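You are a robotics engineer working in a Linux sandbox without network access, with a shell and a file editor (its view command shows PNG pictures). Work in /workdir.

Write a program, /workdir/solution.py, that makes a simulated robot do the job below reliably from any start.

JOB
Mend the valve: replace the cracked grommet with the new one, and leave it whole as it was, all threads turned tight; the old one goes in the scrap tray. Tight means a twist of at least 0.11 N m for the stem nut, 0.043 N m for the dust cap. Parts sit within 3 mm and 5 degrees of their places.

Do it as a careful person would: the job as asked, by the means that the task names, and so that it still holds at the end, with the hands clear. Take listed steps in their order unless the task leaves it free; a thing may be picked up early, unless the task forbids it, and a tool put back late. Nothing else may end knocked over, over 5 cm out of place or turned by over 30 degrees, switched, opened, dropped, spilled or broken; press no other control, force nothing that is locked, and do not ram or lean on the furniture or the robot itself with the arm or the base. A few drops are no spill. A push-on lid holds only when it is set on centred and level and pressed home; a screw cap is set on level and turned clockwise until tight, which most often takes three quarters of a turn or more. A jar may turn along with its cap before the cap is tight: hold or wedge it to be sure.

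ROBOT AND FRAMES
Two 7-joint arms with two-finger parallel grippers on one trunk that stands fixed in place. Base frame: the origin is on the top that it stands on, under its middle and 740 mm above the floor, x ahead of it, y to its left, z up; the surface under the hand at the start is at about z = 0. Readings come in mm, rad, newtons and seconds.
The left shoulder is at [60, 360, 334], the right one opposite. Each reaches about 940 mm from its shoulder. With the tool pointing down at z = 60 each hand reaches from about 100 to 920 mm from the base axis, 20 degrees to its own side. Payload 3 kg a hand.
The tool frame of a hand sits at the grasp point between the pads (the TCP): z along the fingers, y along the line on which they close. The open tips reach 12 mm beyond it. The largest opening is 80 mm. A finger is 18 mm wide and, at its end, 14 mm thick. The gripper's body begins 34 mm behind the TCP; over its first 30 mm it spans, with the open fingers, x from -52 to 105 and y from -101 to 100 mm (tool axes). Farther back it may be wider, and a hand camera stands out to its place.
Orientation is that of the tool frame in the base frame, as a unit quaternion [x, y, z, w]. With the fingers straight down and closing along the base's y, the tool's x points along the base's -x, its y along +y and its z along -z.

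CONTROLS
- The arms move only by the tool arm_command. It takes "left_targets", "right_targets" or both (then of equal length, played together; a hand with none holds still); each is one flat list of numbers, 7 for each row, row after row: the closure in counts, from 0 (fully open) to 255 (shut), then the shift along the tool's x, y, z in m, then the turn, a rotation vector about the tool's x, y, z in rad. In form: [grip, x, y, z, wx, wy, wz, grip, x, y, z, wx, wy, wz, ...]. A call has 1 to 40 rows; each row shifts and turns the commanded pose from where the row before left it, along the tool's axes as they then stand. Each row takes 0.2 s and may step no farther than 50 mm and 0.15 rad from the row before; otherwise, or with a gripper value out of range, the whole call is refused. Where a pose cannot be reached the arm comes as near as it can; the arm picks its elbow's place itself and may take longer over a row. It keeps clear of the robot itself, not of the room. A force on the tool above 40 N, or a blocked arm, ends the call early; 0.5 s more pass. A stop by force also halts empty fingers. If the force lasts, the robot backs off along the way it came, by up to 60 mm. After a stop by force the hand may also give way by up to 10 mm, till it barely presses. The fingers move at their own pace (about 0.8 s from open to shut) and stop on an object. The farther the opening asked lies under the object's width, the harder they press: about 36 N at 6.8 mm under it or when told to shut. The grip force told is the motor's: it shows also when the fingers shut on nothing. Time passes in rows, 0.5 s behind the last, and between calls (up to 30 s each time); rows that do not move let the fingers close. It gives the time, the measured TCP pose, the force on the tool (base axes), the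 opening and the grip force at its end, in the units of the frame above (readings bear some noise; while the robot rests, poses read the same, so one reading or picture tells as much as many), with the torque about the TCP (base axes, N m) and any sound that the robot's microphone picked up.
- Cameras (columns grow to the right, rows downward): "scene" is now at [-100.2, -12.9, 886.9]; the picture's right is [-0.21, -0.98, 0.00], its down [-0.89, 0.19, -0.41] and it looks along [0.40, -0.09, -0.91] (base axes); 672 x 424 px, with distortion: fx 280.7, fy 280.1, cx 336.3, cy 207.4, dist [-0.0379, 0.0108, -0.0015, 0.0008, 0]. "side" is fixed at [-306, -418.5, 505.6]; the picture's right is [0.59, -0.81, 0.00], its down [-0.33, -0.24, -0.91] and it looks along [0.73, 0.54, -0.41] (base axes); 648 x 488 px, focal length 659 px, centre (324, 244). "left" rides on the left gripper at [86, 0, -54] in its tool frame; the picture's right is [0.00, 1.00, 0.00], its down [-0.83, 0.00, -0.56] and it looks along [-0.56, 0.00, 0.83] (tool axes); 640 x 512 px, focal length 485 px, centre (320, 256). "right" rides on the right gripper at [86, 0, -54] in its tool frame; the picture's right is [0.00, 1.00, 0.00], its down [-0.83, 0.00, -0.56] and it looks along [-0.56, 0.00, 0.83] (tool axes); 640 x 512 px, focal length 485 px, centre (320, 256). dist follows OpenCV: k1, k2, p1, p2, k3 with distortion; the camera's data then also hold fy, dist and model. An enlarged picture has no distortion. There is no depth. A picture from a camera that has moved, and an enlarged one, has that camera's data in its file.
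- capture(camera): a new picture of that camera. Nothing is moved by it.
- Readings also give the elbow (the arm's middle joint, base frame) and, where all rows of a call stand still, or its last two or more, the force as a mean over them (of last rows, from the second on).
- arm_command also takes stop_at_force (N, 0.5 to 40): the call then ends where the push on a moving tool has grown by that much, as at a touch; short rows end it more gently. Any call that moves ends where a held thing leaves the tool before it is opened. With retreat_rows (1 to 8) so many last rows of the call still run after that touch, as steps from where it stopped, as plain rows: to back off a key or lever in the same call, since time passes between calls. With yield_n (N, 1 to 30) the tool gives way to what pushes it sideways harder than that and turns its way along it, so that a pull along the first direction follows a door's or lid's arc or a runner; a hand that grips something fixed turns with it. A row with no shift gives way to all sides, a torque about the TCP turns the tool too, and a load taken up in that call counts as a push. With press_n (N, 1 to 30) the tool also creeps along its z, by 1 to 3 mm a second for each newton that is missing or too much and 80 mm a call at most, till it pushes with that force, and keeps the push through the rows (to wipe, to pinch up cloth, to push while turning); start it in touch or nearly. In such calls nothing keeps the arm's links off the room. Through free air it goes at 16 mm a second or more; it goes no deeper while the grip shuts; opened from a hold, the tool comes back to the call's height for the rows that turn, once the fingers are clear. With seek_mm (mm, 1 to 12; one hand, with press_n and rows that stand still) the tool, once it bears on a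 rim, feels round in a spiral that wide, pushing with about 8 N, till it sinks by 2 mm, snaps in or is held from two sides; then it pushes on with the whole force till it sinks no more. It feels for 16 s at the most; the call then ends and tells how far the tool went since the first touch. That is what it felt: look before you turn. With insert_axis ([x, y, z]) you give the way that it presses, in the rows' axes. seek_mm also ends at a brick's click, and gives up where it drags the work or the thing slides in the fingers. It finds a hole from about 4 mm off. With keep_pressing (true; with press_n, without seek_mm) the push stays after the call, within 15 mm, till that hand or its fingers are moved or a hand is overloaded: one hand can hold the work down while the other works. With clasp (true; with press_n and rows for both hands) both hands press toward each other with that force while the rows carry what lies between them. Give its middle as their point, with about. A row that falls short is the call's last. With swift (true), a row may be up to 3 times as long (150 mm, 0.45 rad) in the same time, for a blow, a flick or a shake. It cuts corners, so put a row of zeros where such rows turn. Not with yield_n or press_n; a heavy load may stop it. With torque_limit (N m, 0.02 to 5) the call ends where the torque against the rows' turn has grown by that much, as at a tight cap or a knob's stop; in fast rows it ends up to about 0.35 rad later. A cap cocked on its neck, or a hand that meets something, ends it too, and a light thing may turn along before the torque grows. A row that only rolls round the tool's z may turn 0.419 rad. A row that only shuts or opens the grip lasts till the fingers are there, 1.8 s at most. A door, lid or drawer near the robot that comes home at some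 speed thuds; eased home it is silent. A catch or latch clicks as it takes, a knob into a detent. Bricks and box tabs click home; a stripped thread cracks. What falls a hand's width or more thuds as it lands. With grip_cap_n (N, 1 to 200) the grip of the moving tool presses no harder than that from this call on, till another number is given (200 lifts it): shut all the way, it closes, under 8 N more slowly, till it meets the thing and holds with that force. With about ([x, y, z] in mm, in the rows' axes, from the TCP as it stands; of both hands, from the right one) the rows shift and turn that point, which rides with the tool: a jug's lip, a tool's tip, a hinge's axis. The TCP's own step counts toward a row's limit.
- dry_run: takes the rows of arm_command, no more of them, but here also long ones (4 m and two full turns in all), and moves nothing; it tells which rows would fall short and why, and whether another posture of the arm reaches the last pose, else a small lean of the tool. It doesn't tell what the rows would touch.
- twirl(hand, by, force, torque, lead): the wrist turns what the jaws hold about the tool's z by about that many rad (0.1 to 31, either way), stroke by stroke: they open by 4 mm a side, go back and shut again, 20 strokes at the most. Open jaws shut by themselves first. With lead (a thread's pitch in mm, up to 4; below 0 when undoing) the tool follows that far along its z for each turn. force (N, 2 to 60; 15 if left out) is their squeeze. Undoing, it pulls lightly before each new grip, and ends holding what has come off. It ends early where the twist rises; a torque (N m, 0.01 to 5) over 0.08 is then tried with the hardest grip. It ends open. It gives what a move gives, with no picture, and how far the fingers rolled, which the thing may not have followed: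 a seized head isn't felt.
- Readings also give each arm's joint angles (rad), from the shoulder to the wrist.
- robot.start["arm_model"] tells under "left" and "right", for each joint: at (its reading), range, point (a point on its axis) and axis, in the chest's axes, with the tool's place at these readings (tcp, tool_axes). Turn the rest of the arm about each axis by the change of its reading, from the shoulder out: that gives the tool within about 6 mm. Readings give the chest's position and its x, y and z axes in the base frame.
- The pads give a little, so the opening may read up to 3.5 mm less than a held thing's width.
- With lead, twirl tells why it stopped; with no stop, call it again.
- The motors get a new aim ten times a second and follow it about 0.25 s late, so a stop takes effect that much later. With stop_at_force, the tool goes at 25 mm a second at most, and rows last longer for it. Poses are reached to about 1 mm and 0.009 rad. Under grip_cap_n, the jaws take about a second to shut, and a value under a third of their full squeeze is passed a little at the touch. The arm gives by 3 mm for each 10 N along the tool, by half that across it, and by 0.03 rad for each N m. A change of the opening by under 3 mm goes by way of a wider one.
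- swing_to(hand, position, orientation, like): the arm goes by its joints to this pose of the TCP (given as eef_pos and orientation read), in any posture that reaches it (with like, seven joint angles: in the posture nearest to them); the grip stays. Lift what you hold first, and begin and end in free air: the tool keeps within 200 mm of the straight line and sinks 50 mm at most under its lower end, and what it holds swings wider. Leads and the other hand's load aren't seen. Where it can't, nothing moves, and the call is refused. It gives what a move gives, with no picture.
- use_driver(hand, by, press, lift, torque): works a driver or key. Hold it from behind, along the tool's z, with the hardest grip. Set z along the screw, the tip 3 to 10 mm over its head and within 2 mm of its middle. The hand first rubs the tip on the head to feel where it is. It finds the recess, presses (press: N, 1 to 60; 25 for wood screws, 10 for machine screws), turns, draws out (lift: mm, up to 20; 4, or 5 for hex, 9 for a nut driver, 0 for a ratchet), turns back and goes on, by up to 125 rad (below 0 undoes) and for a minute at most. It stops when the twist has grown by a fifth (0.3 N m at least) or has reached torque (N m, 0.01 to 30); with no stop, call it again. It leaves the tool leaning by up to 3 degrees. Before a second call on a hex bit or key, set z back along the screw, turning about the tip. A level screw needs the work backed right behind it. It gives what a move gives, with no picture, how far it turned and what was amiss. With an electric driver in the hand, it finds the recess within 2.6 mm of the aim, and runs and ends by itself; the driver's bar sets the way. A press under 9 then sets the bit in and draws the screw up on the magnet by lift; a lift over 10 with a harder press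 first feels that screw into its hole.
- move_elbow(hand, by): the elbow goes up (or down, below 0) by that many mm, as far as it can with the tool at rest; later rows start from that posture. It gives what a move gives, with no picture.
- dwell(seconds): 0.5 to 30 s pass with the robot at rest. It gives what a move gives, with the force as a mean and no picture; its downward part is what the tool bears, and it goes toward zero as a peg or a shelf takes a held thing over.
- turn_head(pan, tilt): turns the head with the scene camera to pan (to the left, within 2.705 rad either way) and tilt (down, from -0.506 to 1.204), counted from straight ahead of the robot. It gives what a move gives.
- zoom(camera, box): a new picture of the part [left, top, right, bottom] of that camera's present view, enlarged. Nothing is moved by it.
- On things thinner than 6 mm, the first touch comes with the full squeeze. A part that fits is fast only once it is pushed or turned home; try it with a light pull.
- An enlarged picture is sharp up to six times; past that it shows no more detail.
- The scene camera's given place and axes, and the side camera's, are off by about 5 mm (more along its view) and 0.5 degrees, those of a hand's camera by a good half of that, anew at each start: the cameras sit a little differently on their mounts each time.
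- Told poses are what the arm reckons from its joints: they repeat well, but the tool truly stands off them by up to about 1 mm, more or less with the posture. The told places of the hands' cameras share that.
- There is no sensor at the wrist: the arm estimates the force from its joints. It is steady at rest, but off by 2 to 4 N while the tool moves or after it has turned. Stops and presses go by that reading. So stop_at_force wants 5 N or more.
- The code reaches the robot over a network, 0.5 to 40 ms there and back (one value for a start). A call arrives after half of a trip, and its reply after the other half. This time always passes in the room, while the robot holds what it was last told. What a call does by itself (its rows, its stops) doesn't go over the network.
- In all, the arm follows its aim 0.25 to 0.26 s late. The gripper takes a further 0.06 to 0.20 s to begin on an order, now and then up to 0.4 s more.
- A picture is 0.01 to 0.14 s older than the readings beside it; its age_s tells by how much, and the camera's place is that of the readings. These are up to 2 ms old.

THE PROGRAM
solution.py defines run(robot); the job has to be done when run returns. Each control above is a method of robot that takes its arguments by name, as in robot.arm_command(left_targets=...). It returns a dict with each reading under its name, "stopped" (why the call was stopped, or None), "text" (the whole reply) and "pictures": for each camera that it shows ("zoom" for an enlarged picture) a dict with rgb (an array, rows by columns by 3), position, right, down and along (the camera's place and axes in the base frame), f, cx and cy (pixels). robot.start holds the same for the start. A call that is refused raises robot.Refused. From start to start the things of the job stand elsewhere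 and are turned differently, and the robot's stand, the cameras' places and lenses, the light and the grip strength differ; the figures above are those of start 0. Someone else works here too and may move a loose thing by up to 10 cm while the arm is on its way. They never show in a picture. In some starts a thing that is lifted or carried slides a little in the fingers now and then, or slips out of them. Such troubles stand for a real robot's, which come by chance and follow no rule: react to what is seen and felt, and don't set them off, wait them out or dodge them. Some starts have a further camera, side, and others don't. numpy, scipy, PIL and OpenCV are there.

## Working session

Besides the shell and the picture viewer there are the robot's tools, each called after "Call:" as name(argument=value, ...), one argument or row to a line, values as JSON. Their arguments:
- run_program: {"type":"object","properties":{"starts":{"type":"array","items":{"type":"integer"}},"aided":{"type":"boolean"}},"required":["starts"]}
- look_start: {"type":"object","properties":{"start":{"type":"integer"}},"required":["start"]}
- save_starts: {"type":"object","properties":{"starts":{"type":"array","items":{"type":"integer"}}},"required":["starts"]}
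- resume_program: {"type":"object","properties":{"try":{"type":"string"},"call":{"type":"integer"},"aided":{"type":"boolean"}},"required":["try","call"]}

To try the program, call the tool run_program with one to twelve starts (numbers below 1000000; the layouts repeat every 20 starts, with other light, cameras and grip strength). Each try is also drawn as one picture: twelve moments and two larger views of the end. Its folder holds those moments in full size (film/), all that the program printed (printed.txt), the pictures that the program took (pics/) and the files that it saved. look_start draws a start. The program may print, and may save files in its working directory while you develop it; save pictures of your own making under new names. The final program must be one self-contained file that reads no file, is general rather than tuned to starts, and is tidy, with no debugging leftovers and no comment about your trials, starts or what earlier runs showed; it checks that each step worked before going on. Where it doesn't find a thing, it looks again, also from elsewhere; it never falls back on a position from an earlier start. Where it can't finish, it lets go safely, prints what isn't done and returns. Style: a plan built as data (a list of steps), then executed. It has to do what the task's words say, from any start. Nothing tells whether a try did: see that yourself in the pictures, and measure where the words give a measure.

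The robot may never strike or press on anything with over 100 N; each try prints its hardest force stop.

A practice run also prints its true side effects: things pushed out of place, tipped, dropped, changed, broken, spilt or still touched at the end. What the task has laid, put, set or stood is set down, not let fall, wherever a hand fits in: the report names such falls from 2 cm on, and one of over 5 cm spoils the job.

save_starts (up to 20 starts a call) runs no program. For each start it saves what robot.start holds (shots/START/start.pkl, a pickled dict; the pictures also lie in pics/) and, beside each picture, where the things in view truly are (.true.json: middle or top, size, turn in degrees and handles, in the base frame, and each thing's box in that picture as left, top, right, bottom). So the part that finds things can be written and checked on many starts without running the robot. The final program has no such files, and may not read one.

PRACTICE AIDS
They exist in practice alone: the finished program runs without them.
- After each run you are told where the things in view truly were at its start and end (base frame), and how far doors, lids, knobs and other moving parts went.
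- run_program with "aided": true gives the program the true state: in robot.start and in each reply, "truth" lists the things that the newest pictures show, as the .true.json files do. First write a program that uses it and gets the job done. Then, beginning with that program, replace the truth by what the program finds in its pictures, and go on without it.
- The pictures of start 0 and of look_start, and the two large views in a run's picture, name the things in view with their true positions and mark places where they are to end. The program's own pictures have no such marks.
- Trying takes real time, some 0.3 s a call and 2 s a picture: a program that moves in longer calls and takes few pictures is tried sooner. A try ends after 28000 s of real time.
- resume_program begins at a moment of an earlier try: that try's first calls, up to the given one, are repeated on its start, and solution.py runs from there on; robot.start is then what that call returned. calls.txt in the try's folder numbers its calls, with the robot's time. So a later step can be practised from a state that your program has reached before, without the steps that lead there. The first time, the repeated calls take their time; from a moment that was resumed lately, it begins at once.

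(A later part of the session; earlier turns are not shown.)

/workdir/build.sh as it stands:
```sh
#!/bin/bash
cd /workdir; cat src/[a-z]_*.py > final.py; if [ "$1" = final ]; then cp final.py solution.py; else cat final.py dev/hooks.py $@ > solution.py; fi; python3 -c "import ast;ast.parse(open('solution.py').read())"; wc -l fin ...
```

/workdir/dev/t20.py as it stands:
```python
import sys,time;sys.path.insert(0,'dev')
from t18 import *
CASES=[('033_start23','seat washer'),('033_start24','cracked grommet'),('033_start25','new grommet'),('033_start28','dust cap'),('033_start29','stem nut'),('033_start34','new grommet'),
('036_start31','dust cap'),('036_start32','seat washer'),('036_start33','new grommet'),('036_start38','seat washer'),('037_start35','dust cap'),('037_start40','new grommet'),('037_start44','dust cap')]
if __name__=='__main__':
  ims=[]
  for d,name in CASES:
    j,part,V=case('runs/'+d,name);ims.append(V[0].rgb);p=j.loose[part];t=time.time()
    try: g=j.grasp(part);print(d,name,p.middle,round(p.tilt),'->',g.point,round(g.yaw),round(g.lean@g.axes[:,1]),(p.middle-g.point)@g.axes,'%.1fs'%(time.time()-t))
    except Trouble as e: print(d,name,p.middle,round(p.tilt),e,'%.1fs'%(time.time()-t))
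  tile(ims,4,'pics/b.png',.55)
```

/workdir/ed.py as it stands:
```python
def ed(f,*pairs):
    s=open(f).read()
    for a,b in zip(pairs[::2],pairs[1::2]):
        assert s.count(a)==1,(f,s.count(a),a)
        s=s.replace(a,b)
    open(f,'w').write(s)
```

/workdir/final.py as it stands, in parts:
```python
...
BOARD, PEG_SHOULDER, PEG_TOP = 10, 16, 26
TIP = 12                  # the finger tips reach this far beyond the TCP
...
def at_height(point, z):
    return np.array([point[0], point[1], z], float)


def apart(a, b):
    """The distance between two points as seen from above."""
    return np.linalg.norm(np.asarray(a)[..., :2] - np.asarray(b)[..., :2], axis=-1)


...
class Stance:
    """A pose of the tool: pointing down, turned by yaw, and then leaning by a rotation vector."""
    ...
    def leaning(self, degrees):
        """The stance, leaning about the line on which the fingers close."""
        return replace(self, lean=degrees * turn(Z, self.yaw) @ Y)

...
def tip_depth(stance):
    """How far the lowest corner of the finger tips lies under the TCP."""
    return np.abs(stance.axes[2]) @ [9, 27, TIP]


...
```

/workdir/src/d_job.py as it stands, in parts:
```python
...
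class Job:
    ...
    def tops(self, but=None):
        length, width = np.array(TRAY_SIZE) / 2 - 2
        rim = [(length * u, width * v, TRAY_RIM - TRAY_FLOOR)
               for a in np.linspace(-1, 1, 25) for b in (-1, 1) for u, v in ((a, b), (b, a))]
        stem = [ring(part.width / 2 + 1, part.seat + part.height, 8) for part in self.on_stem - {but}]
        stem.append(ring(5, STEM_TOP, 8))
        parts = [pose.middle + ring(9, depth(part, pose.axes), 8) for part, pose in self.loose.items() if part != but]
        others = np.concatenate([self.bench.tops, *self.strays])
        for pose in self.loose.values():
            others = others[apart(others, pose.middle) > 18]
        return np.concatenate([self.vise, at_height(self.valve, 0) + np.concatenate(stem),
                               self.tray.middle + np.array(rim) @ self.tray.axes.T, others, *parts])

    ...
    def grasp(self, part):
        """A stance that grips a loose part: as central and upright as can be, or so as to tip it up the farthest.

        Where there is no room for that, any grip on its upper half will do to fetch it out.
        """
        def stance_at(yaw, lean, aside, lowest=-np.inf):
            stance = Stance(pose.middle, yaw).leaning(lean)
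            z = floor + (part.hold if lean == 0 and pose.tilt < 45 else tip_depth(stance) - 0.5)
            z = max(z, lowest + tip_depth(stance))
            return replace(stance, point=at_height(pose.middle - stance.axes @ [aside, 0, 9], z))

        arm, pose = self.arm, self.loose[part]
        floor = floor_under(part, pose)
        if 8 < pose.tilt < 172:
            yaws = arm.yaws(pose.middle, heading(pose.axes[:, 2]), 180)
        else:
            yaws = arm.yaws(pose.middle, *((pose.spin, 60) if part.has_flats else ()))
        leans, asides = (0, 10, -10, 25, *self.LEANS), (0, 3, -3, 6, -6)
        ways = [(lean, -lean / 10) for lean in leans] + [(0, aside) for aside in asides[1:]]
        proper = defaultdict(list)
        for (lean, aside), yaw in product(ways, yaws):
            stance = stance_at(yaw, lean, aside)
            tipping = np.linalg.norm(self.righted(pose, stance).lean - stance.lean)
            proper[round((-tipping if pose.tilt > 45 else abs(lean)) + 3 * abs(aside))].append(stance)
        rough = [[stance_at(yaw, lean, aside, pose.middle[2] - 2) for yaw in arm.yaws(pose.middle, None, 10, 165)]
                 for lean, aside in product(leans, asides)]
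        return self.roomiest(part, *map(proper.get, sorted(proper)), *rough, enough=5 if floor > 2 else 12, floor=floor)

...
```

```bash
cd /workdir && grep -v "DRY" runs/038_start31/log.txt | cut -c1-200 | head -130
```

```text
#4 r t101 n3 [213.2  99.7 379.4] [14.5  0.   0. ] w 10.0 ff 0.1 F [-1 -1 -2] T -0.17 q3 0.1 q4 2.19   {'new grommet': (235, 11, 20, -109, 0), 'seat washer': (300, 100, 68, -90, 0), 'stem nut': (300, 1
#5 r t105 n16 [ 431.4 -499.1  381. ] [24.3 -0.2  0.2] w 10.0 ff 0.0 F [-2  0 -1] T -0.15 q3 -0.8 q4 2.40   
> identify dust cap list
  > go_to_see dust cap [223.  42.   6.]
    SWING [ 0.08  0.13 -0.15  0.01  0.15 -0.08 -0.13] [ 0.  -0.4  0.5] None
    SWING [ 0.08  0.09 -0.12  0.01  0.13 -0.06 -0.11] [0.1 0.4 0. ] None
    SWING [ 0.04  0.06 -0.08  0.01  0.13 -0.03 -0.11] [-0.1  0.2  0.1] None
    #38 r t115 n15 [201.2  31.5 379.4] [24.2 -0.  -0.5] w 10.0 ff 0.2 F [-2 -1  0] T -0.09 q3 0.7 q4 2.38   {'torch': (610, -440, 22, -65, 0)}
    #39 r t116 n7 [201.7  34.7 128.3] [24.5 -0.   0.2] w 10.0 ff 0.0 F [-1  0  1] T 0.07 q3 1.0 q4 2.67   
    #40 r t117 n1 [202.2  32.4 128.2] [24.4 -0.1  0.4] w 10.0 ff 0.1 F [-1 -1  0] T -0.08 q3 1.0 q4 2.68   
  REC 41 dust cap <[221.94  41.93   6.  ] tilt 89.4 spin -204 s 0.53> true (223, 42, 6, -47, 90)
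  > go_to_see dust cap [221.94  41.93   6.  ]
    #43 r t122 n12 [231.3  20.8 127.9] [114.4   0.1   0.2] w 10.0 ff 0.1 F [ 2 -2  1] T 0.11 q3 1.1 q4 2.67   
    #44 r t123 n3 [231.7  20.5 180.1] [114.3  -0.   -0.3] w 10.0 ff 0.0 F [ 2 -1  0] T 0.05 q3 1.1 q4 2.65   
    SWING [-0.08  0.06  0.07  0.01 -0.13 -0.02  0.09] [-0.3  0.4  0.5] None
    SWING [-0.09  0.03  0.08  0.   -0.08 -0.01  0.06] [-0.2  0.   0.3] None
    SWING [-0.03  0.02  0.02  0.   -0.08 -0.01  0.05] [-0.2 -0.1  0.2] None
    SWING [-0.14  0.01  0.13  0.   -0.03 -0.    0.03] [-0.4  0.   0.3] None
    #49 r t128 n2 [231.9  20.7 127.5] [114.2   0.    0.3] w 10.0 ff 0.0 F [ 4 -3  1] T 0.09 q3 0.3 q4 2.67   
  REC 50 dust cap <[222.73  41.04   6.  ] tilt 88.1 spin -232 s 0.47> true (223, 42, 6, -47, 90)
> take dust cap
  > pick_up dust cap
    > seize dust cap
      > grasp dust cap
      < grasp [[216.03  46.27  17.73] yaw 144 lean [-6. -8.  0.]]
      #52 r t135 n4 [216.2  45.7 128.5] [144.5   0.   -0.3] w 21.9 ff 0.1 F [ 2 -4  3] T 0.08 q3 0.4 q4 2.62   
      > see_loose dust cap 30
        REC 53 dust cap <[222.96  41.14   6.35] tilt 90.0 spin -226 s 0.57> true (223, 42, 6, -47, 90)
      < see_loose <[222.96  41.14   6.35] tilt 90.0 spin -226 s 0.57>
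      > grasp dust cap
      < grasp [[216.88  45.48  17.73] yaw 144 lean [-6. -8.  0.]]
      #55 r t140 n3 [217.   45.7  47.5] [144.6  10.1   0. ] w 21.9 ff 0.0 F [ 2 -3  1] T 0.15 q3 0.1 q4 2.53   
      > see_loose dust cap 6
        REC 56 dust cap <[223.63  41.09   6.35] tilt 90.0 spin -225 s 0.43> true (223, 42, 6, -47, 90)
      < see_loose <[223.63  41.09   6.35] tilt 90.0 spin -225 s 0.43>
      > close_on dust cap [[217.55  45.43  17.73] yaw 144 lean [-6. -8.  0.]] 15 -0.00
        #57 r t141 n1 [217.2  45.4  32.3] [144.6  10.1   0. ] w 21.9 ff 0.0 F [ 3 -3  0] T 0.25 q3 0.1 q4 2.51   
        #58 r t142 n3 [217.3  45.6  21.6] [144.1  10.1  -0. ] w 21.9 ff 0.3 F [0 0 2] T -0.17 q3 0.0 q4 2.50   
        #59 r t143 n4 [217.5  45.9  21.5] [144.6   9.6   0.2] w 22.3 ff 1.1 F [-2  0  8] T -0.1 q3 0.1 q4 2.50   {'new grommet': (235, 12, 20, -108, 0), 'round peg block': (235, 12, 13, -108, 0)}
        #60 r t145 n4 [217.3  46.6  21.4] [144.7  10.2   0.3] w 22.6 ff 2.8 F [-2 -3 24] T -0.08 q3 0.0 q4 2.50   {'new grommet': (235, 13, 21, -108, 3), 'round peg block': (235, 12, 14, -108, 3)}
        #61 r t146 n4 [217.1  44.5  13.8] [144.3   9.9  -0. ] w 22.3 ff 1.0 F [2 0 4] T -0.18 q3 0.0 q4 2.50 STOP stopped in row 4 (right hand): the force on the tool passed its limit at 40 N (the rea
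        !! stopped in row 4 (right hand): the force on the tool passed its limit at 40 N (the readings are from after the stop); the commanded pose is now the measured one
      !! stopped in row 4 (right hand): the force on the tool passed its limit at 40 N (the readings are from after the stop); the commanded pose is now the measured one
    !! stopped in row 4 (right hand): the force on the tool passed its limit at 40 N (the readings are from after the stop); the commanded pose is now the measured one
  !! stopped in row 4 (right hand): the force on the tool passed its limit at 40 N (the readings are from after the stop); the commanded pose is now the measured one
PRINT stopped in row 4 (right hand): the force on the tool passed its limit at 40 N (the readings are from after the stop); the commanded pose is now the measured one
> empty_hand
  #62 r t147 n1 [217.1  44.6  13.9] [144.3   9.9   0.2] w 32.0 ff 0.1 F [-1  1  2] T -0.11 q3 0.0 q4 2.49   
  #63 r t149 n5 [216.7  45.  127.2] [144.6   0.3   0. ] w 32.0 ff 0.2 F [0 1 0] T -0.27 q3 0.4 q4 2.62   
> look_round
  #64 r t151 n6 [216.2  44.3 271.1] [144.4   0.1  -0. ] w 32.0 ff 0.0 F [1 1 1] T -0.21 q3 0.3 q4 2.53   
  #65 r t152 n3 [216.   44.7 380.4] [144.4   0.1  -0. ] w 32.0 ff 0.0 F [3 1 0] T -0.21 q3 0.3 q4 2.34   
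  #66 r t156 n16 [ 429.5 -500.5  377.7] [24.   0.3  0.3] w 32.0 ff 0.1 F [-6  3  0] T -0.25 q3 -0.3 q4 2.45   
< look_round list
> identify dust cap list
  > go_to_see dust cap [223.  42.   6.]
    #69 r t161 n15 [200.2  32.1 376. ] [23.9  0.1 -0.3] w 32.0 ff 0.1 F [-3  2  0] T -0.44 q3 0.8 q4 2.38   
    #70 r t163 n7 [201.7  34.3 128.6] [24.4 -0.3 -0.1] w 32.0 ff 0.0 F [-2  3  0] T -0.26 q3 1.3 q4 2.67   
  REC 71 dust cap <[222.06  42.18   6.  ] tilt 89.1 spin -197 s 0.52> true (223, 42, 6, -47, 90)
  > go_to_see dust cap [222.06  42.18   6.  ]
    #73 r t167 n12 [232.5  20.5 128.4] [114.5  -0.4   0.2] w 32.0 ff 0.2 F [1 1 1] T -0.2 q3 1.4 q4 2.63   
    #74 r t168 n3 [232.9  20.5 180.2] [114.3  -0.1   0.2] w 32.0 ff 0.0 F [-1  0 -1] T -0.23 q3 1.8 q4 2.62   
    SWING [-0.29 -0.    0.29 -0.    0.    0.    0.  ] [-0.2  0.1  0.1] None
    SWING [-0.29  0.02  0.29 -0.   -0.02  0.01  0.01] [-0.2  0.1  0.2] None
    SWING [-0.29  0.01  0.29 -0.   -0.02  0.01  0.01] [-0.2  0.2  0.1] None
    SWING [-0.29  0.    0.29  0.   -0.    0.    0.  ] [-0.2  0.2  0.1] None
    SWING [-0.29  0.01  0.29 -0.   -0.01  0.01  0.01] [-0.1  0.   0. ] None
    SWING [-0.29  0.    0.29  0.    0.    0.    0.  ] [-0.2  0.1  0.1] None
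    #81 r t174 n2 [231.8  21.1 128.1] [114.4  -0.1  -0.2] w 32.0 ff 0.1 F [1 1 0] T -0.13 q3 1.4 q4 2.62   
  REC 82 dust cap <[223.14  41.37   6.  ] tilt 88.8 spin -208 s 0.57> true (223, 42, 6, -47, 90)
> take dust cap
  > pick_up dust cap
    > seize dust cap
      > grasp dust cap
      < grasp [[223.03  45.15  16.35] yaw 84 lean [0. 0. 0.]]
      #84 r t178 n3 [232.6  20.5 179.8] [114.4  -0.    0.2] w 21.9 ff 0.1 F [1 2 1] T -0.27 q3 1.7 q4 2.61   
      SWING [-0.35 -0.    0.35 -0.    0.    0.    0.  ] [-0.1  0.  -0.2] None
      SWING [-0.34  0.01  0.34  0.   -0.02  0.01  0.01] [-0.1 -0.1 -0.2] None
      SWING [-0.35  0.    0.35  0.    0.   -0.   -0.  ] [ 0.   0.  -0.2] None
      SWING [-0.34  0.01  0.34 -0.   -0.01  0.01  0.01] [-0.3  0.1 -0.2] None
      SWING [-0.35 -0.    0.35 -0.    0.    0.    0.  ] [-0.1  0.  -0.2] None
      #90 r t183 n4 [223.5  45.7 128.7] [84.4 -0.2 -0.2] w 21.9 ff 0.0 F [0 0 0] T -0.15 q3 1.3 q4 2.57   
      #91 r t184 n3 [223.   45.1 180. ] [84.3 -0.1 -0.2] w 21.9 ff 0.0 F [-2  2 -1] T -0.3 q3 1.7 q4 2.57   
      SWING [-0.33  0.02  0.33 -0.   -0.02  0.01  0.01] [-0.2  0.3  0. ] None
      SWING [-0.34  0.    0.34  0.    0.    0.    0.  ] [0.  0.1 0. ] None
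      SWING [-0.34  0.    0.34  0.    0.    0.    0.  ] [0.  0.1 0. ] None
      SWING [-0.34  0.01  0.34 -0.   -0.01  0.01  0.01] [-0.1  0.1  0. ] None
      SWING [-0.34  0.    0.34  0.   -0.    0.   -0.  ] [0.  0.1 0. ] None
      #97 r t189 n2 [222.8  45.2 128.1] [84.4  0.1 -0.1] w 21.9 ff 0.1 F [-1  3  0] T -0.09 q3 1.3 q4 2.57   
      > see_loose dust cap 30
        REC 98 dust cap <[222.55  41.3    6.35] tilt 90.0 spin -227 s 0.53> true (223, 42, 6, -47, 90)
      < see_loose <[222.55  41.3    6.35] tilt 90.0 spin -227 s 0.53>
      > grasp dust cap
      < grasp [[222.84  44.28  16.35] yaw 84 lean [0. 0. 0.]]
      #100 r t191 n3 [223.3  44.5  45.8] [84.4 -0.2  0. ] w 21.9 ff 0.0 F [-2  2  1] T -0.09 q3 0.8 q4 2.50   {'dust cap': (185, 81, 6, 28, 95)}
      > see_loose dust cap 6
        REC 101 dust cap None true (181, 85, 6, 53, 91)
        !! the dust cap is not where it was
      #102 r t192 n3 [222.9  44.6 128.7] [84.3 -0.4 -0.1] w 21.9 ff 0.1 F [-1  0 -2] T -0.41 q3 1.3 q4 2.58   {'dust cap': (157, 109, 6, 62, 90)}
      > see_loose dust cap 6
        REC 103 dust cap None true (157, 109, 6, 62, 90)
        !! the dust cap is not where it was
      !! the dust cap is not where it was
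    !! the dust cap is not where it was
  !! the dust cap is not where it was
PRINT the dust cap is not where it was
> empty_hand
  #104 r t194 n1 [223.   44.3 128.5] [84.3 -0.1 -0.1] w 32.0 ff 0.2 F [-2 -1  0] T -0.17 q3 1.3 q4 2.58   
> look_round
  #105 r t195 n6 [222.5  43.5 269.9] [84.3 -0.1 -0.1] w 32.0 ff 0.0 F [-1  2 -1] T -0.23 q3 2.1 q4 2.50   
  #106 r t196 n3 [222.4  44.  379.7] [84.4 -0.1 -0.1] w 32.0 ff 0.0 F [-1 -1  0] T -0.22 q3 2.2 q4 2.31   
  #107 r t200 n15 [ 430.1 -500.2  380.5] [24.2  0.3  0.1] w 32.0 ff 0.1 F [-2  4  0] T -0.28 q3 2.2 q4 2.34   
< look_round list
> identify dust cap list
  > go_to_see dust cap [157. 109.   6.]
    SWING [-0.08 -0.05  0.12 -0.   -0.13  0.02  0.12] [ 0.2 -0.3 -0.5] None
    SWING [-0.12 -0.08  0.17 -0.01 -0.13  0.04  0.11] [ 0.1 -0.2  0.2] None
    SWING [-0.1  -0.13  0.17 -0.02 -0.16  0.08  0.15] [ 0.1 -0.4  0.1] None
    SWING [-0.18 -0.14  0.25 -0.02 -0.13  0.1   0.12] [ 0.5  0.3 -0.1] None
    SWING [-0.31  0.    0.31  0.   -0.    0.   -0.  ] [-0.3 -0.2  0. ] None
    SWING [-0.31  0.    0.31  0.    0.    0.    0.  ] [-0.3 -0.2  0. ] None
    SWING [-0.31  0.    0.31  0.    0.    0.    0.  ] [-0.3 -0.2  0. ] None
    SWING [-0.31  0.    0.31  0.    0.    0.    0.  ] [-0.3 -0.2  0. ] None
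    SWING [-0.31  0.    0.31  0.    0.    0.    0.  ] [-0.3 -0.2  0. ] None
    SWING [-0.31  0.    0.31  0.    0.    0.    0.  ] [-0.3 -0.2  0. ] None
    SWING [-0.31  0.    0.31  0.    0.    0.    0.  ] [-0.3 -0.2  0. ] None
    #121 r t215 n17 [136.9 100.2 383. ] [24.1  0.1 -0.1] w 32.0 ff 0.1 F [-2  2 -1] T -0.22 q3 2.5 q4 2.23   
    #122 r t217 n7 [135.9 100.7 128.4] [24.1 -0.2  0.3] w 32.0 ff 0.0 F [-2  3  0] T -0.36 q3 2.4 q4 2.51   
  REC 123 dust cap <[156.44 109.58   6.  ] tilt 89.8 spin -204 s 0.61> true (157, 109, 6, 62, 90)
  > go_to_see dust cap [156.44 109.58   6.  ]
```

Call:
resume_program(
  try="037_start44",
  call=124,
  aided=true,
)

```text
start 44: the program ran to its end; ended at 315 s after 199 calls; force stops 0; side effects: none; picture: runs/039_start44/film.png
truly, at the start (base frame, mm): new grommet middle [252.0, -69.0, 20.0], turned -100.0 degrees; seat washer middle [300.0, 100.0, 68.0], turned -90.0 degrees; stem nut middle [300.0, 100.0, 78.0], turned -90.0 degrees; dust cap middle [300.0, 100.0, 97.0], turned -90.0 degrees; cracked grommet middle [300.0, 100.0, 62.0], turned -90.0 degrees; scrap top [356.0, -48.0, 4.0], turned 83.0 degrees; leaflet middle [569.0, 52.0, 133.0], turned -86.0 degrees; peg stand middle [300.0, 300.0, 13.0], turned -90.0 degrees; oil can middle [630.0, 650.0, 93.0], turned -70.0 degrees; scrap tray middle [356.0, -48.0, 14.0], turned 83.0 degrees
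truly, at the end (base frame, mm): new grommet middle [252.0, -69.0, 20.0], turned -100.0 degrees; seat washer middle [300.0, 100.0, 68.0], turned -90.0 degrees; stem nut middle [300.0, 100.0, 78.0], turned -90.0 degrees; dust cap middle [215.0, 64.0, 7.0], turned -132.0 degrees; cracked grommet middle [300.0, 100.0, 62.0], turned -90.0 degrees; scrap top [356.0, -48.0, 4.0], turned 83.0 degrees; round peg block middle [252.0, -69.0, 13.0], turned -100.0 degrees; scrap tray middle [356.0, -48.0, 14.0], turned 83.0 degrees; peg stand middle [300.0, 300.0, 13.0], turned -90.0 degrees; leaflet middle [569.0, 52.0, 133.0], turned -86.0 degrees; oil can middle [630.0, 650.0, 93.0], turned -70.0 degrees
what lies there is not the dust cap
OK
```

```bash
cd /workdir && grep -E "REC|< grasp|PRINT|< go_to_bare|STOP stopped in row [0-9]+ \(.*limit" runs/039_start44/log.txt | cut -c1-170; python3 - <<'E'
from ed import ed
ed('src/d_job.py','''            others = others[apart(others, pose.middle) > 18]
''','''            others = others[apart(others, pose.middle) > np.where(others[:, 2] > BOARD, 18, 12)]
''')
E
./build.sh dev/resume.py; python3 dev/t20.py
```

```text
  REC 42 dust cap <[247.47 119.79   6.  ] tilt 90.2 spin -66 s 0.54> true (247, 118, 6, -161, 90)
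  REC 45 dust cap <[246.13 117.28   6.  ] tilt 89.4 spin -227 s 0.60> true (247, 118, 6, -161, 90)
PRINT what lies there is not the dust cap
  REC 57 dust cap <[245.6  119.47   6.  ] tilt 90.4 spin -84 s 0.51> true (247, 118, 6, -161, 90)
  REC 60 dust cap <[246.41 117.14   6.  ] tilt 89.4 spin -91 s 0.59> true (247, 118, 6, -161, 90)
      < grasp [[242.56 118.85  16.35] yaw 194 lean [0. 0. 0.]]
        REC 67 dust cap <[248.44 117.29   6.35] tilt 90.0 spin -160 s 0.66> true (247, 118, 6, -161, 90)
      < grasp [[241.01 118.07  17.73] yaw -6 lean [ -1. -10.   0.]]
        REC 71 dust cap <[245.57 118.52   6.35] tilt 90.0 spin -160 s 0.52> true (247, 118, 6, -161, 90)
      < go_to_bare_spot [[135.   125.    21.05] yaw 144 lean [-25. -34.   0.]]
        REC 97 dust cap <[137.91 121.08   6.5 ] tilt 88.6 spin -103 s 0.61> true (138, 123, 6, -35, 90)
        REC 101 dust cap <[135.84 123.78   6.5 ] tilt 90.3 spin 71 s 0.65> true (138, 123, 6, -35, 90)
      < grasp [[137.43 121.52  11.5 ] yaw 55 lean [0. 0. 0.]]
        REC 105 dust cap <[136.22 123.96   6.35] tilt 90.0 spin -35 s 0.67> true (138, 123, 6, -35, 90)
      < grasp [[136.22 123.96  11.5 ] yaw 55 lean [0. 0. 0.]]
        REC 110 dust cap <[137.41 122.36   6.35] tilt 90.0 spin -35 s 0.60> true (138, 123, 6, -35, 90)
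      < go_to_bare_spot [[ 360.   -220.     14.94] yaw 85 lean [-42.   4.   0.]]
        REC 139 dust cap <[ 358.19 -225.77    6.5 ] tilt 90.2 spin -97 s 0.64> true (360, -225, 6, -5, 90)
        REC 146 dust cap <[ 360.58 -226.63    6.5 ] tilt 88.5 spin -70 s 0.65> true (360, -225, 6, -5, 90)
      < grasp [[ 358.06 -227.5    13.85] yaw 86 lean [20. -2.  0.]]
        REC 149 dust cap <[ 358.59 -226.12    6.35] tilt 90.0 spin -4 s 0.67> true (360, -225, 6, -5, 90)
      < grasp [[ 358.5  -227.31   13.85] yaw 86 lean [20. -1.  0.]]
        REC 152 dust cap <[ 359.69 -225.96    6.35] tilt 90.0 spin -4 s 0.56> true (360, -225, 6, -5, 90)
      < go_to_bare_spot [[ 360.   -225.     14.94] yaw 86 lean [-42.   3.   0.]]
        REC 171 dust cap <[ 358.03 -226.93    6.5 ] tilt 0.9 spin -0 s 0.65> true (360, -227, 7, 18, 0)
        REC 174 dust cap <[ 360.32 -228.08    6.5 ] tilt 0.9 spin 0 s 0.67> true (360, -227, 7, 18, 0)
      < grasp [[ 359.06 -228.     13.  ] yaw 176 lean [0. 0. 0.]]
        REC 177 dust cap <[ 360.25 -228.21    6.6 ] tilt 1.0 spin -143 s 0.66> true (360, -227, 7, 18, 0)
      < grasp [[ 360.25 -228.21   13.  ] yaw 176 lean [0. 0. 0.]]
        REC 180 dust cap <[ 359.74 -226.67    6.6 ] tilt 1.0 spin -143 s 0.61> true (360, -227, 7, 18, 0)
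  < go_to_bare_spot [[215.  65.  13.] yaw 25 lean [0. 0. 0.]]
      REC 191 dust cap <[215.6   64.12  31.02] tilt 0.1 spin 26 s 0.47> true (216, 64, 30, -132, 0)
      REC 197 dust cap <[214.93  64.87   6.5 ] tilt 0.0 spin 0 s 0.56> true (215, 64, 7, -132, 0)
PRINT OK
1377 final.py
033_start23 seat washer [153. 220.   9.] 90 -> [155. 220.  14.] 186 -20 [ 0. -0.  5.] 0.1s
033_start24 cracked grommet [335.  -6.   7.] 0 there is no room for the hand at the cracked grommet 16.4s
033_start25 new grommet [181. -59.   8.] 90 -> [181. -59.  18.] 20 0 [ 0.  0. 10.] 0.2s
033_start28 dust cap [261. 181.  18.] 0 -> [260. 181.  25.] -15 -20 [1. 0. 7.] 1.0s
033_start29 stem nut [221.  66.  45.] 0 -> [227.  65.  55.] -10 0 [ 6.  0. 10.] 1.2s
033_start34 new grommet [189. 110.   8.] 90 -> [189. 110.  18.] 130 0 [ 0.  0. 10.] 0.5s
036_start31 dust cap [223.  42.   6.] 90 -> [215.  49.  19.] 140 42 [-1. -0. 17.] 10.4s
036_start32 seat washer [264. 226.  15.] 0 -> [264. 226.  23.] 135 0 [0. 0. 9.] 0.2s
036_start33 new grommet [286. -15.  18.] 23 -> [286. -15.  23.] 66 0 [-0.  0.  5.] 0.1s
036_start38 seat washer [284. 287.   2.] 0 -> [287. 287.  10.] 0 0 [3. 0. 8.] 0.5s
037_start35 dust cap [200.  96.   6.] 0 -> [194.  96.  19.] 0 -20 [-1.  0. 14.] 9.3s
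037_start40 new grommet [267.  53.  14.] 0 -> [268.  49.  25.] 100 -10 [-2.  0. 12.] 7.1s
037_start44 dust cap [248. 118.   6.] 90 -> [241. 119.  18.] -10 -10 [-5. -0. 13.] 5.7s
```

```bash
cd /workdir && python3 - <<'E'
from ed import ed
ed('src/d_job.py','''        def stance_at(yaw, lean, aside, lowest=-np.inf):
            stance = Stance(pose.middle, yaw).leaning(lean)
            z = floor + (part.hold if lean == 0 and pose.tilt < 45 else tip_depth(stance) - 0.5)
            z = max(z, lowest + tip_depth(stance))
            return replace(stance, point=at_height(pose.middle - stance.axes @ [aside, 0, 9], z))
''','''        def stance_at(yaw, lean, aside, shallow=False):
            stance = Stance(pose.middle, yaw).leaning(lean)
            point = pose.middle - stance.axes @ [aside, 0, TIP - (1.5 if shallow else 3)]
            z = floor + (part.hold if lean == 0 and pose.tilt < 45 else tip_depth(stance) - 0.5)
            return replace(stance, point=at_height(point, max(z, point[2]) if shallow else z))
''','''stance_at(yaw, lean, aside, pose.middle[2] - 2) for''','''stance_at(yaw, lean, aside, shallow=True) for''')
E
./build.sh dev/resume.py; python3 dev/t20.py
```

```text
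1377 final.py
033_start23 seat washer [153. 220.   9.] 90 -> [155. 220.  14.] 186 -20 [ 0. -0.  5.] 0.1s
033_start24 cracked grommet [335.  -6.   7.] 0 there is no room for the hand at the cracked grommet 17.1s
033_start25 new grommet [181. -59.   8.] 90 -> [181. -59.  19.] 20 0 [ 0.  0. 10.] 0.2s
033_start28 dust cap [261. 181.  18.] 0 -> [260. 181.  25.] -15 -20 [1. 0. 7.] 1.1s
033_start29 stem nut [221.  66.  45.] 0 -> [227.  65.  55.] -10 0 [ 6.  0. 10.] 1.2s
033_start34 new grommet [189. 110.   8.] 90 -> [189. 110.  19.] 130 0 [ 0.  0. 10.] 0.5s
036_start31 dust cap [223.  42.   6.] 90 there is no room for the hand at the dust cap 11.2s
036_start32 seat washer [264. 226.  15.] 0 -> [264. 226.  23.] 135 0 [0. 0. 9.] 0.1s
036_start33 new grommet [286. -15.  18.] 23 -> [286. -15.  23.] 66 0 [-0.  0.  5.] 0.1s
036_start38 seat washer [284. 287.   2.] 0 -> [287. 287.  10.] 0 0 [3. 0. 8.] 0.5s
037_start35 dust cap [200.  96.   6.] 0 -> [192.  96.  16.] 0 -10 [-6.  0. 11.] 5.9s
037_start40 new grommet [267.  53.  14.] 0 -> [268.  48.  23.] 100 -10 [-3. -0. 11.] 6.2s
037_start44 dust cap [248. 118.   6.] 90 -> [241. 119.  16.] -10 -10 [-6.  0. 11.] 5.0s
```

```bash
cd /workdir && sed -i 's/> BOARD, 18, 12)/> BOARD, 18, 14)/' src/d_job.py && ./build.sh dev/resume.py; python3 dev/t20.py | grep 036
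```

```text
1377 final.py
036_start31 dust cap [223.  42.   6.] 90 there is no room for the hand at the dust cap 11.5s
036_start32 seat washer [264. 226.  15.] 0 -> [264. 226.  23.] 135 0 [0. 0. 9.] 0.1s
036_start33 new grommet [286. -15.  18.] 23 -> [286. -15.  23.] 66 0 [-0.  0.  5.] 0.1s
036_start38 seat washer [284. 287.   2.] 0 -> [287. 287.  10.] 0 0 [3. 0. 8.] 0.5s
```

Call:
resume_program(
  try="036_start31",
  call=114,
  aided=true,
)

```text
start 31: the program ran to its end; ended at 298 s after 203 calls; force stops 1, the hardest at 40 N; side effects: none; picture: runs/040_start31/film.png
truly, at the start (base frame, mm): new grommet middle [235.0, 11.0, 20.0], turned -109.0 degrees; seat washer middle [300.0, 100.0, 68.0], turned -90.0 degrees; stem nut middle [300.0, 100.0, 78.0], turned -90.0 degrees; dust cap middle [300.0, 100.0, 97.0], turned -90.0 degrees; cracked grommet middle [300.0, 100.0, 62.0], turned -90.0 degrees; scrap top [271.0, -128.0, 4.0], turned -87.0 degrees; leaflet middle [530.0, 153.0, 133.0], turned -106.0 degrees; peg stand middle [300.0, 300.0, 13.0], turned -90.0 degrees; torch middle [610.0, -440.0, 22.0], turned -65.0 degrees; round peg block middle [235.0, 11.0, 13.0], turned -109.0 degrees
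truly, at the end (base frame, mm): new grommet middle [236.0, 12.0, 20.0], turned -109.0 degrees; seat washer middle [300.0, 100.0, 68.0], turned -90.0 degrees; stem nut middle [300.0, 100.0, 78.0], turned -90.0 degrees; dust cap middle [215.0, 95.0, 7.0], turned 75.0 degrees; cracked grommet middle [300.0, 100.0, 62.0], turned -90.0 degrees; scrap top [271.0, -128.0, 4.0], turned -87.0 degrees; round peg block middle [237.0, 12.0, 13.0], turned -109.0 degrees; peg stand middle [300.0, 300.0, 13.0], turned -90.0 degrees; scrap tray middle [271.0, -128.0, 14.0], turned -87.0 degrees; leaflet middle [530.0, 153.0, 133.0], turned -106.0 degrees; oil can middle [630.0, 650.0, 93.0], turned -70.0 degrees
OK
```

Call:
resume_program(
  try="036_start32",
  call=279,
  aided=true,
)

```text
start 32: the program ran to its end; ended at 428 s after 78 calls; force stops 0; side effects: none; picture: runs/041_start32/film.png
truly, at the start (base frame, mm): new grommet middle [270.0, -31.0, 20.0], turned -119.0 degrees; seat washer middle [250.0, 100.0, 68.0], turned -90.0 degrees; stem nut middle [250.0, 100.0, 78.0], turned -90.0 degrees; dust cap middle [250.0, 100.0, 97.0], turned -90.0 degrees; cracked grommet middle [250.0, 100.0, 62.0], turned -90.0 degrees; scrap top [270.0, -160.0, 4.0], turned -90.0 degrees; leaflet middle [508.0, 111.0, 133.0], turned -106.0 degrees; peg stand middle [250.0, 300.0, 13.0], turned -90.0 degrees; oil can middle [580.0, 650.0, 93.0], turned -70.0 degrees; torch middle [560.0, -440.0, 22.0], turned -65.0 degrees
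truly, at the end (base frame, mm): new grommet middle [270.0, -31.0, 20.0], turned -119.0 degrees; seat washer middle [170.0, 95.0, 2.0], turned 147.0 degrees; stem nut middle [204.0, -59.0, 8.0], turned -1.0 degrees; dust cap middle [180.0, 20.0, 7.0], turned 124.0 degrees; cracked grommet middle [250.0, 100.0, 62.0], turned -90.0 degrees; scrap top [270.0, -160.0, 4.0], turned -90.0 degrees; round peg block middle [270.0, -31.0, 13.0], turned -119.0 degrees; peg stand middle [250.0, 300.0, 13.0], turned -90.0 degrees; scrap tray middle [270.0, -160.0, 14.0], turned -90.0 degrees; leaflet middle [508.0, 111.0, 133.0], turned -106.0 degrees; oil can middle [580.0, 650.0, 93.0], turned -70.0 degrees
OK
```

Call:
resume_program(
  try="036_start33",
  call=452,
  aided=true,
)

```text
start 33: the program ran to its end; ended at 672 s after 97 calls; force stops 0; side effects: none; picture: runs/042_start33/film.png
truly, at the start (base frame, mm): new grommet middle [282.0, -27.0, 20.0], turned -83.0 degrees; seat washer middle [300.0, 100.0, 68.0], turned -90.0 degrees; stem nut middle [300.0, 100.0, 78.0], turned -90.0 degrees; dust cap middle [300.0, 100.0, 97.0], turned -90.0 degrees; cracked grommet middle [300.0, 100.0, 62.0], turned -90.0 degrees; scrap top [262.0, -122.0, 4.0], turned 7.0 degrees; leaflet middle [547.0, 4.0, 133.0], turned -110.0 degrees; peg stand middle [300.0, 300.0, 13.0], turned -90.0 degrees; oil can middle [630.0, 650.0, 93.0], turned -70.0 degrees
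truly, at the end (base frame, mm): new grommet middle [211.0, -30.0, 4.0], turned 80.0 degrees; seat washer middle [164.0, 100.0, 2.0], turned -82.0 degrees; stem nut middle [370.0, 200.0, 8.0], turned 146.0 degrees; dust cap middle [215.0, 50.0, 7.0], turned -99.0 degrees; cracked grommet middle [261.0, -124.0, 8.0], turned -147.0 degrees; scrap top [262.0, -122.0, 4.0], turned 7.0 degrees; round peg block middle [281.0, -27.0, 13.0], turned -83.0 degrees; scrap tray middle [262.0, -122.0, 14.0], turned 7.0 degrees; leaflet middle [547.0, 4.0, 133.0], turned -110.0 degrees; peg stand middle [300.0, 300.0, 13.0], turned -90.0 degrees; oil can middle [630.0, 650.0, 93.0], turned -70.0 degrees
OK
```

Call:
resume_program(
  try="036_start38",
  call=275,
  aided=true,
)

```text
start 38: the program ran to its end; ended at 494 s after 90 calls; force stops 1, the hardest at 40 N; side effects: none; picture: runs/043_start38/film.png
truly, at the start (base frame, mm): new grommet middle [222.0, -42.0, 20.0], turned -73.0 degrees; seat washer middle [250.0, 100.0, 68.0], turned -90.0 degrees; stem nut middle [250.0, 100.0, 78.0], turned -90.0 degrees; dust cap middle [250.0, 100.0, 97.0], turned -90.0 degrees; cracked grommet middle [250.0, 100.0, 62.0], turned -90.0 degrees; scrap top [270.0, -160.0, 4.0], turned -90.0 degrees; leaflet middle [473.0, 97.0, 133.0], turned -101.0 degrees; scrap tray middle [270.0, -160.0, 14.0], turned -90.0 degrees; peg stand middle [250.0, 300.0, 13.0], turned -90.0 degrees; round peg block middle [222.0, -42.0, 13.0], turned -73.0 degrees
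truly, at the end (base frame, mm): new grommet middle [222.0, -42.0, 20.0], turned -73.0 degrees; seat washer middle [284.0, 287.0, 2.0], turned 69.0 degrees; stem nut middle [114.0, 90.0, 8.0], turned -70.0 degrees; dust cap middle [170.0, 20.0, 7.0], turned -119.0 degrees; cracked grommet middle [250.0, 100.0, 62.0], turned -90.0 degrees; scrap top [270.0, -160.0, 4.0], turned -90.0 degrees; peg stand middle [250.0, 300.0, 13.0], turned -90.0 degrees; leaflet middle [473.0, 97.0, 133.0], turned -101.0 degrees; round peg block middle [222.0, -42.0, 13.0], turned -73.0 degrees; oil can middle [580.0, 651.0, 93.0], turned -70.0 degrees; scrap tray middle [270.0, -160.0, 14.0], turned -90.0 degrees
there is no room for the hand at the seat washer
there is no room for the hand at the seat washer
there is no room for the hand at the seat washer
```

Call:
resume_program(
  try="037_start35",
  call=687,
  aided=true,
)

```text
start 35: the program ran to its end; ended at 1070 s after 121 calls; force stops 0; side effects: none; picture: runs/044_start35/film.png
truly, at the start (base frame, mm): new grommet middle [196.0, -21.0, 20.0], turned -99.0 degrees; seat washer middle [250.0, 100.0, 68.0], turned -90.0 degrees; stem nut middle [250.0, 100.0, 78.0], turned -90.0 degrees; dust cap middle [250.0, 100.0, 97.0], turned -90.0 degrees; cracked grommet middle [250.0, 100.0, 62.0], turned -90.0 degrees; scrap top [270.0, -160.0, 4.0], turned -90.0 degrees; leaflet middle [519.0, 145.0, 133.0], turned -78.0 degrees; peg stand middle [250.0, 300.0, 13.0], turned -90.0 degrees; torch middle [560.0, -440.0, 22.0], turned -65.0 degrees
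truly, at the end (base frame, mm): new grommet middle [250.0, 100.0, 62.0], turned -91.0 degrees; seat washer middle [250.0, 100.0, 68.0], turned -46.0 degrees; stem nut middle [250.0, 100.0, 78.0], turned -157.0 degrees; dust cap middle [144.0, 85.0, 7.0], turned 146.0 degrees; cracked grommet middle [288.0, -162.0, 8.0], turned -111.0 degrees; scrap top [270.0, -160.0, 4.0], turned -90.0 degrees; round peg block middle [196.0, -21.0, 13.0], turned -99.0 degrees; peg stand middle [250.0, 300.0, 13.0], turned -90.0 degrees; scrap tray middle [270.0, -160.0, 14.0], turned -90.0 degrees; leaflet middle [519.0, 145.0, 133.0], turned -78.0 degrees; oil can middle [580.0, 650.0, 93.0], turned -70.0 degrees
OK
```

Call:
resume_program(
  try="037_start40",
  call=425,
  aided=true,
)

```text
start 40: the program ran to its end; ended at 658 s after 96 calls; force stops 0; side effects: none; picture: runs/045_start40/film.png
truly, at the start (base frame, mm): new grommet middle [287.0, -8.0, 20.0], turned -80.0 degrees; seat washer middle [250.0, 100.0, 68.0], turned -90.0 degrees; stem nut middle [250.0, 100.0, 78.0], turned -90.0 degrees; dust cap middle [250.0, 100.0, 97.0], turned -90.0 degrees; cracked grommet middle [250.0, 100.0, 62.0], turned -90.0 degrees; scrap top [270.0, -160.0, 4.0], turned -90.0 degrees; leaflet middle [472.0, 152.0, 133.0], turned -99.0 degrees; peg stand middle [250.0, 300.0, 13.0], turned -90.0 degrees; scrap tray middle [270.0, -160.0, 14.0], turned -90.0 degrees; round peg block middle [287.0, -8.0, 13.0], turned -80.0 degrees; torch middle [560.0, -440.0, 22.0], turned -65.0 degrees
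truly, at the end (base frame, mm): new grommet middle [336.0, 230.0, 4.0], turned -77.0 degrees; seat washer middle [385.0, -183.0, 2.0], turned 124.0 degrees; stem nut middle [161.0, 85.0, 8.0], turned 90.0 degrees; dust cap middle [180.0, 5.0, 7.0], turned 91.0 degrees; cracked grommet middle [288.0, -162.0, 8.0], turned -81.0 degrees; scrap top [270.0, -160.0, 4.0], turned -90.0 degrees; leaflet middle [472.0, 152.0, 133.0], turned -99.0 degrees; peg stand middle [250.0, 300.0, 13.0], turned -90.0 degrees; round peg block middle [287.0, -8.0, 13.0], turned -80.0 degrees; oil can middle [580.0, 650.0, 93.0], turned -70.0 degrees; scrap tray middle [270.0, -160.0, 14.0], turned -90.0 degrees
OK
```

Call:
resume_program(
  try="036_start35",
  call=675,
  aided=true,
)

```text
start 35: the program ran to its end; ended at 1095 s after 181 calls; force stops 0; side effects: none; picture: runs/046_start35/film.png
truly, at the start (base frame, mm): new grommet middle [196.0, -21.0, 20.0], turned -99.0 degrees; seat washer middle [250.0, 100.0, 68.0], turned -90.0 degrees; stem nut middle [250.0, 100.0, 78.0], turned -90.0 degrees; dust cap middle [250.0, 100.0, 97.0], turned -90.0 degrees; cracked grommet middle [250.0, 100.0, 62.0], turned -90.0 degrees; scrap top [270.0, -160.0, 4.0], turned -90.0 degrees; leaflet middle [519.0, 145.0, 133.0], turned -78.0 degrees; peg stand middle [250.0, 300.0, 13.0], turned -90.0 degrees; torch middle [560.0, -440.0, 22.0], turned -65.0 degrees
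truly, at the end (base frame, mm): new grommet middle [250.0, 100.0, 62.0], turned -98.0 degrees; seat washer middle [250.0, 100.0, 68.0], turned -124.0 degrees; stem nut middle [250.0, 100.0, 78.0], turned -156.0 degrees; dust cap middle [166.0, 95.0, 7.0], turned -55.0 degrees; cracked grommet middle [290.0, -159.0, 8.0], turned -90.0 degrees; scrap top [270.0, -160.0, 4.0], turned -90.0 degrees; round peg block middle [195.0, -21.0, 13.0], turned -98.0 degrees; peg stand middle [250.0, 300.0, 13.0], turned -90.0 degrees; scrap tray middle [270.0, -160.0, 14.0], turned -90.0 degrees; leaflet middle [519.0, 145.0, 133.0], turned -78.0 degrees; oil can middle [580.0, 650.0, 93.0], turned -70.0 degrees
the dust cap is not where it was
OK
```

```bash
cd /workdir; grep -c "passed its limit" runs/04[0-6]*/log.txt runs/036_start3[18]/log.txt; grep -B8 -A6 "passed its limit" runs/040_start31/log.txt | cut -c1-200; grep -B5 -A2 "passed its limit" runs/036_start38/log.txt | cut -c1-200; grep -E "REC|DRY|grasp" runs/043_start38/log.txt | cut -c1-160 | head -30
```

```text
runs/040_start31/log.txt:1
runs/041_start32/log.txt:0
runs/042_start33/log.txt:0
runs/043_start38/log.txt:0
runs/044_start35/log.txt:0
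runs/045_start40/log.txt:0
runs/046_start35/log.txt:0
runs/036_start31/log.txt:0
runs/036_start38/log.txt:5
    > stand_in_the_open dust cap [[ 429.59 -199.7    13.85] yaw 85 lean [20. -2.  0.]]
      > go_to_bare_spot dust cap [ 429.7  -198.51    6.35] 14.94 42.00 ()
        #104 r t183 n4 [ 428.9 -200.1  127.6] [84.7 -0.  -0.2] w 11.2 ff 16.1 F [ 0 -1 -1] T -0.19 q3 -0.0 q4 2.72   {'dust cap': (429, -200, 118, -145, 110)}
        #105 r t185 n8 [ 431.1 -199.3  128.5] [144.4  -0.   -0.1] w 11.2 ff 16.5 F [-1 -3 -2] T -0.08 q3 -0.0 q4 2.72   {'dust cap': (430, -199, 119, -86, 110)}
      < go_to_bare_spot [[ 430.   -200.     14.94] yaw 145 lean [-24. -34.   0.]]
      #107 r t187 n6 [ 429.5 -200.2   39.7] [145.2  42.1   0.3] w 11.2 ff 16.2 F [ 0 -3 -3] T 0.19 q3 -0.2 q4 2.60   {'dust cap': (434, -204, 33, -60, 152)}
      > lower dust cap [[ 430.   -200.     14.94] yaw 145 lean [-24. -34.   0.]]
        #108 r t188 n4 [ 429.9 -200.7   19. ] [144.8  41.8  -0.3] w 11.2 ff 16.1 F [ 0 -2 -3] T 0.11 q3 -0.2 q4 2.56   {'dust cap': (434, -204, 12, -60, 152)}
        #109 r t191 n17 [ 430.4 -200.7   15.1] [144.6  42.    0.1] w 11.2 ff 16.7 F [-1  1  0] T -0.06 q3 -0.2 q4 2.55 STOP stopped in row 10 (right hand): the force on the tool passed its limit at 40
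        #110 r t192 n1 [ 430.4 -200.6   16.3] [144.6  42.    0.1] w 11.2 ff 16.1 F [0 0 0] T -0.14 q3 -0.2 q4 2.56   {'dust cap': (434, -204, 9, -61, 152)}
        > let_go dust cap
          #111 r t193 n1 [ 430.4 -200.6   16.2] [144.6  42.    0.1] w 22.3 ff 0.1 F [1 0 0] T -0.15 q3 -0.2 q4 2.56   {'dust cap': (431, -202, 7, -58, 180)}
          #112 r t194 n3 [ 430.  -200.8   41.3] [144.8  41.8   0.1] w 22.3 ff 0.0 F [ 1  1 -2] T -0.09 q3 -0.2 q4 2.60   
      > identify dust cap list
        > go_to_see dust cap [ 434.95 -203.5     6.5 ]
      REC 118 dust cap <[164.85  94.73  31.68] tilt 0.1 spin -7 s 0.42> true (166, 94, 31, 60, 1)
    < see_in_hand <[165.34  94.67  31.32] tilt 0.1 spin -7 s 0.42>
    INHAND dust cap [ 0.33  0.04 -0.02] tilt 0.1 s 0.42 true (array([-0.41, -0.54,  0.3 ]), 1)
    > lower dust cap [[165.    95.    12.99] yaw -6 lean [0. 0. 0.]]
      PRINT DROP dust cap
      #119 r t98 n9 [164.6  95.5  26.2] [-6.5 -0.1  0.1] w 0.7 ff 0.1 F [4 0 2] T -0.26 q3 -0.0 q4 2.47 STOP stopped in row 5 (right hand): the force on the tool passed its limit at 40 N (the readings
      !! stopped in row 5 (right hand): the force on the tool passed its limit at 40 N (the readings are from after the stop); the commanded pose is now the measured one
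    !! stopped in row 5 (right hand): the force on the tool passed its limit at 40 N (the readings are from after the stop); the commanded pose is now the measured one
  !! stopped in row 5 (right hand): the force on the tool passed its limit at 40 N (the readings are from after the stop); the commanded pose is now the measured one
PRINT take the dust cap off: stopped in row 5 (right hand): the force on the tool passed its limit at 40 N (the readings are from after the stop); the commanded pose is now the measured one
> regroup dust cap
  > empty_hand
  REC 45 seat washer <[284.94 286.99   2.  ] tilt 0.3 spin 0 s 0.45> true (284, 287, 2, 69, 180)
  REC 53 seat washer <[284.59 287.76   2.  ] tilt 0.6 spin -0 s 0.59> true (284, 287, 2, 69, 180)
      > grasp seat washer
  REC 67 seat washer <[284.66 286.96   2.  ] tilt 0.3 spin -150 s 0.46> true (284, 287, 2, 69, 180)
  REC 70 seat washer <[284.85 287.79   2.  ] tilt 0.5 spin -0 s 0.59> true (284, 287, 2, 69, 180)
      > grasp seat washer
  REC 82 seat washer <[285.05 287.     2.  ] tilt 0.3 spin 0 s 0.46> true (284, 287, 2, 69, 180)
  REC 89 seat washer <[284.52 288.03   2.  ] tilt 0.7 spin -0 s 0.59> true (284, 287, 2, 69, 180)
      > grasp seat washer
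```

```bash
cd /workdir && ./build.sh final && cp -r src /tmp/src_047 && cmp final.py solution.py && awk 'length>120' solution.py; python3 -m pyflakes solution.py 2>&1 | head; grep -n "truth\|open(" solution.py
```

```text
1377 final.py
python3.13: No module named pyflakes
1095:    def stand_in_the_open(self, part, grip):
1120:            self.stand_in_the_open(part, grip)
```

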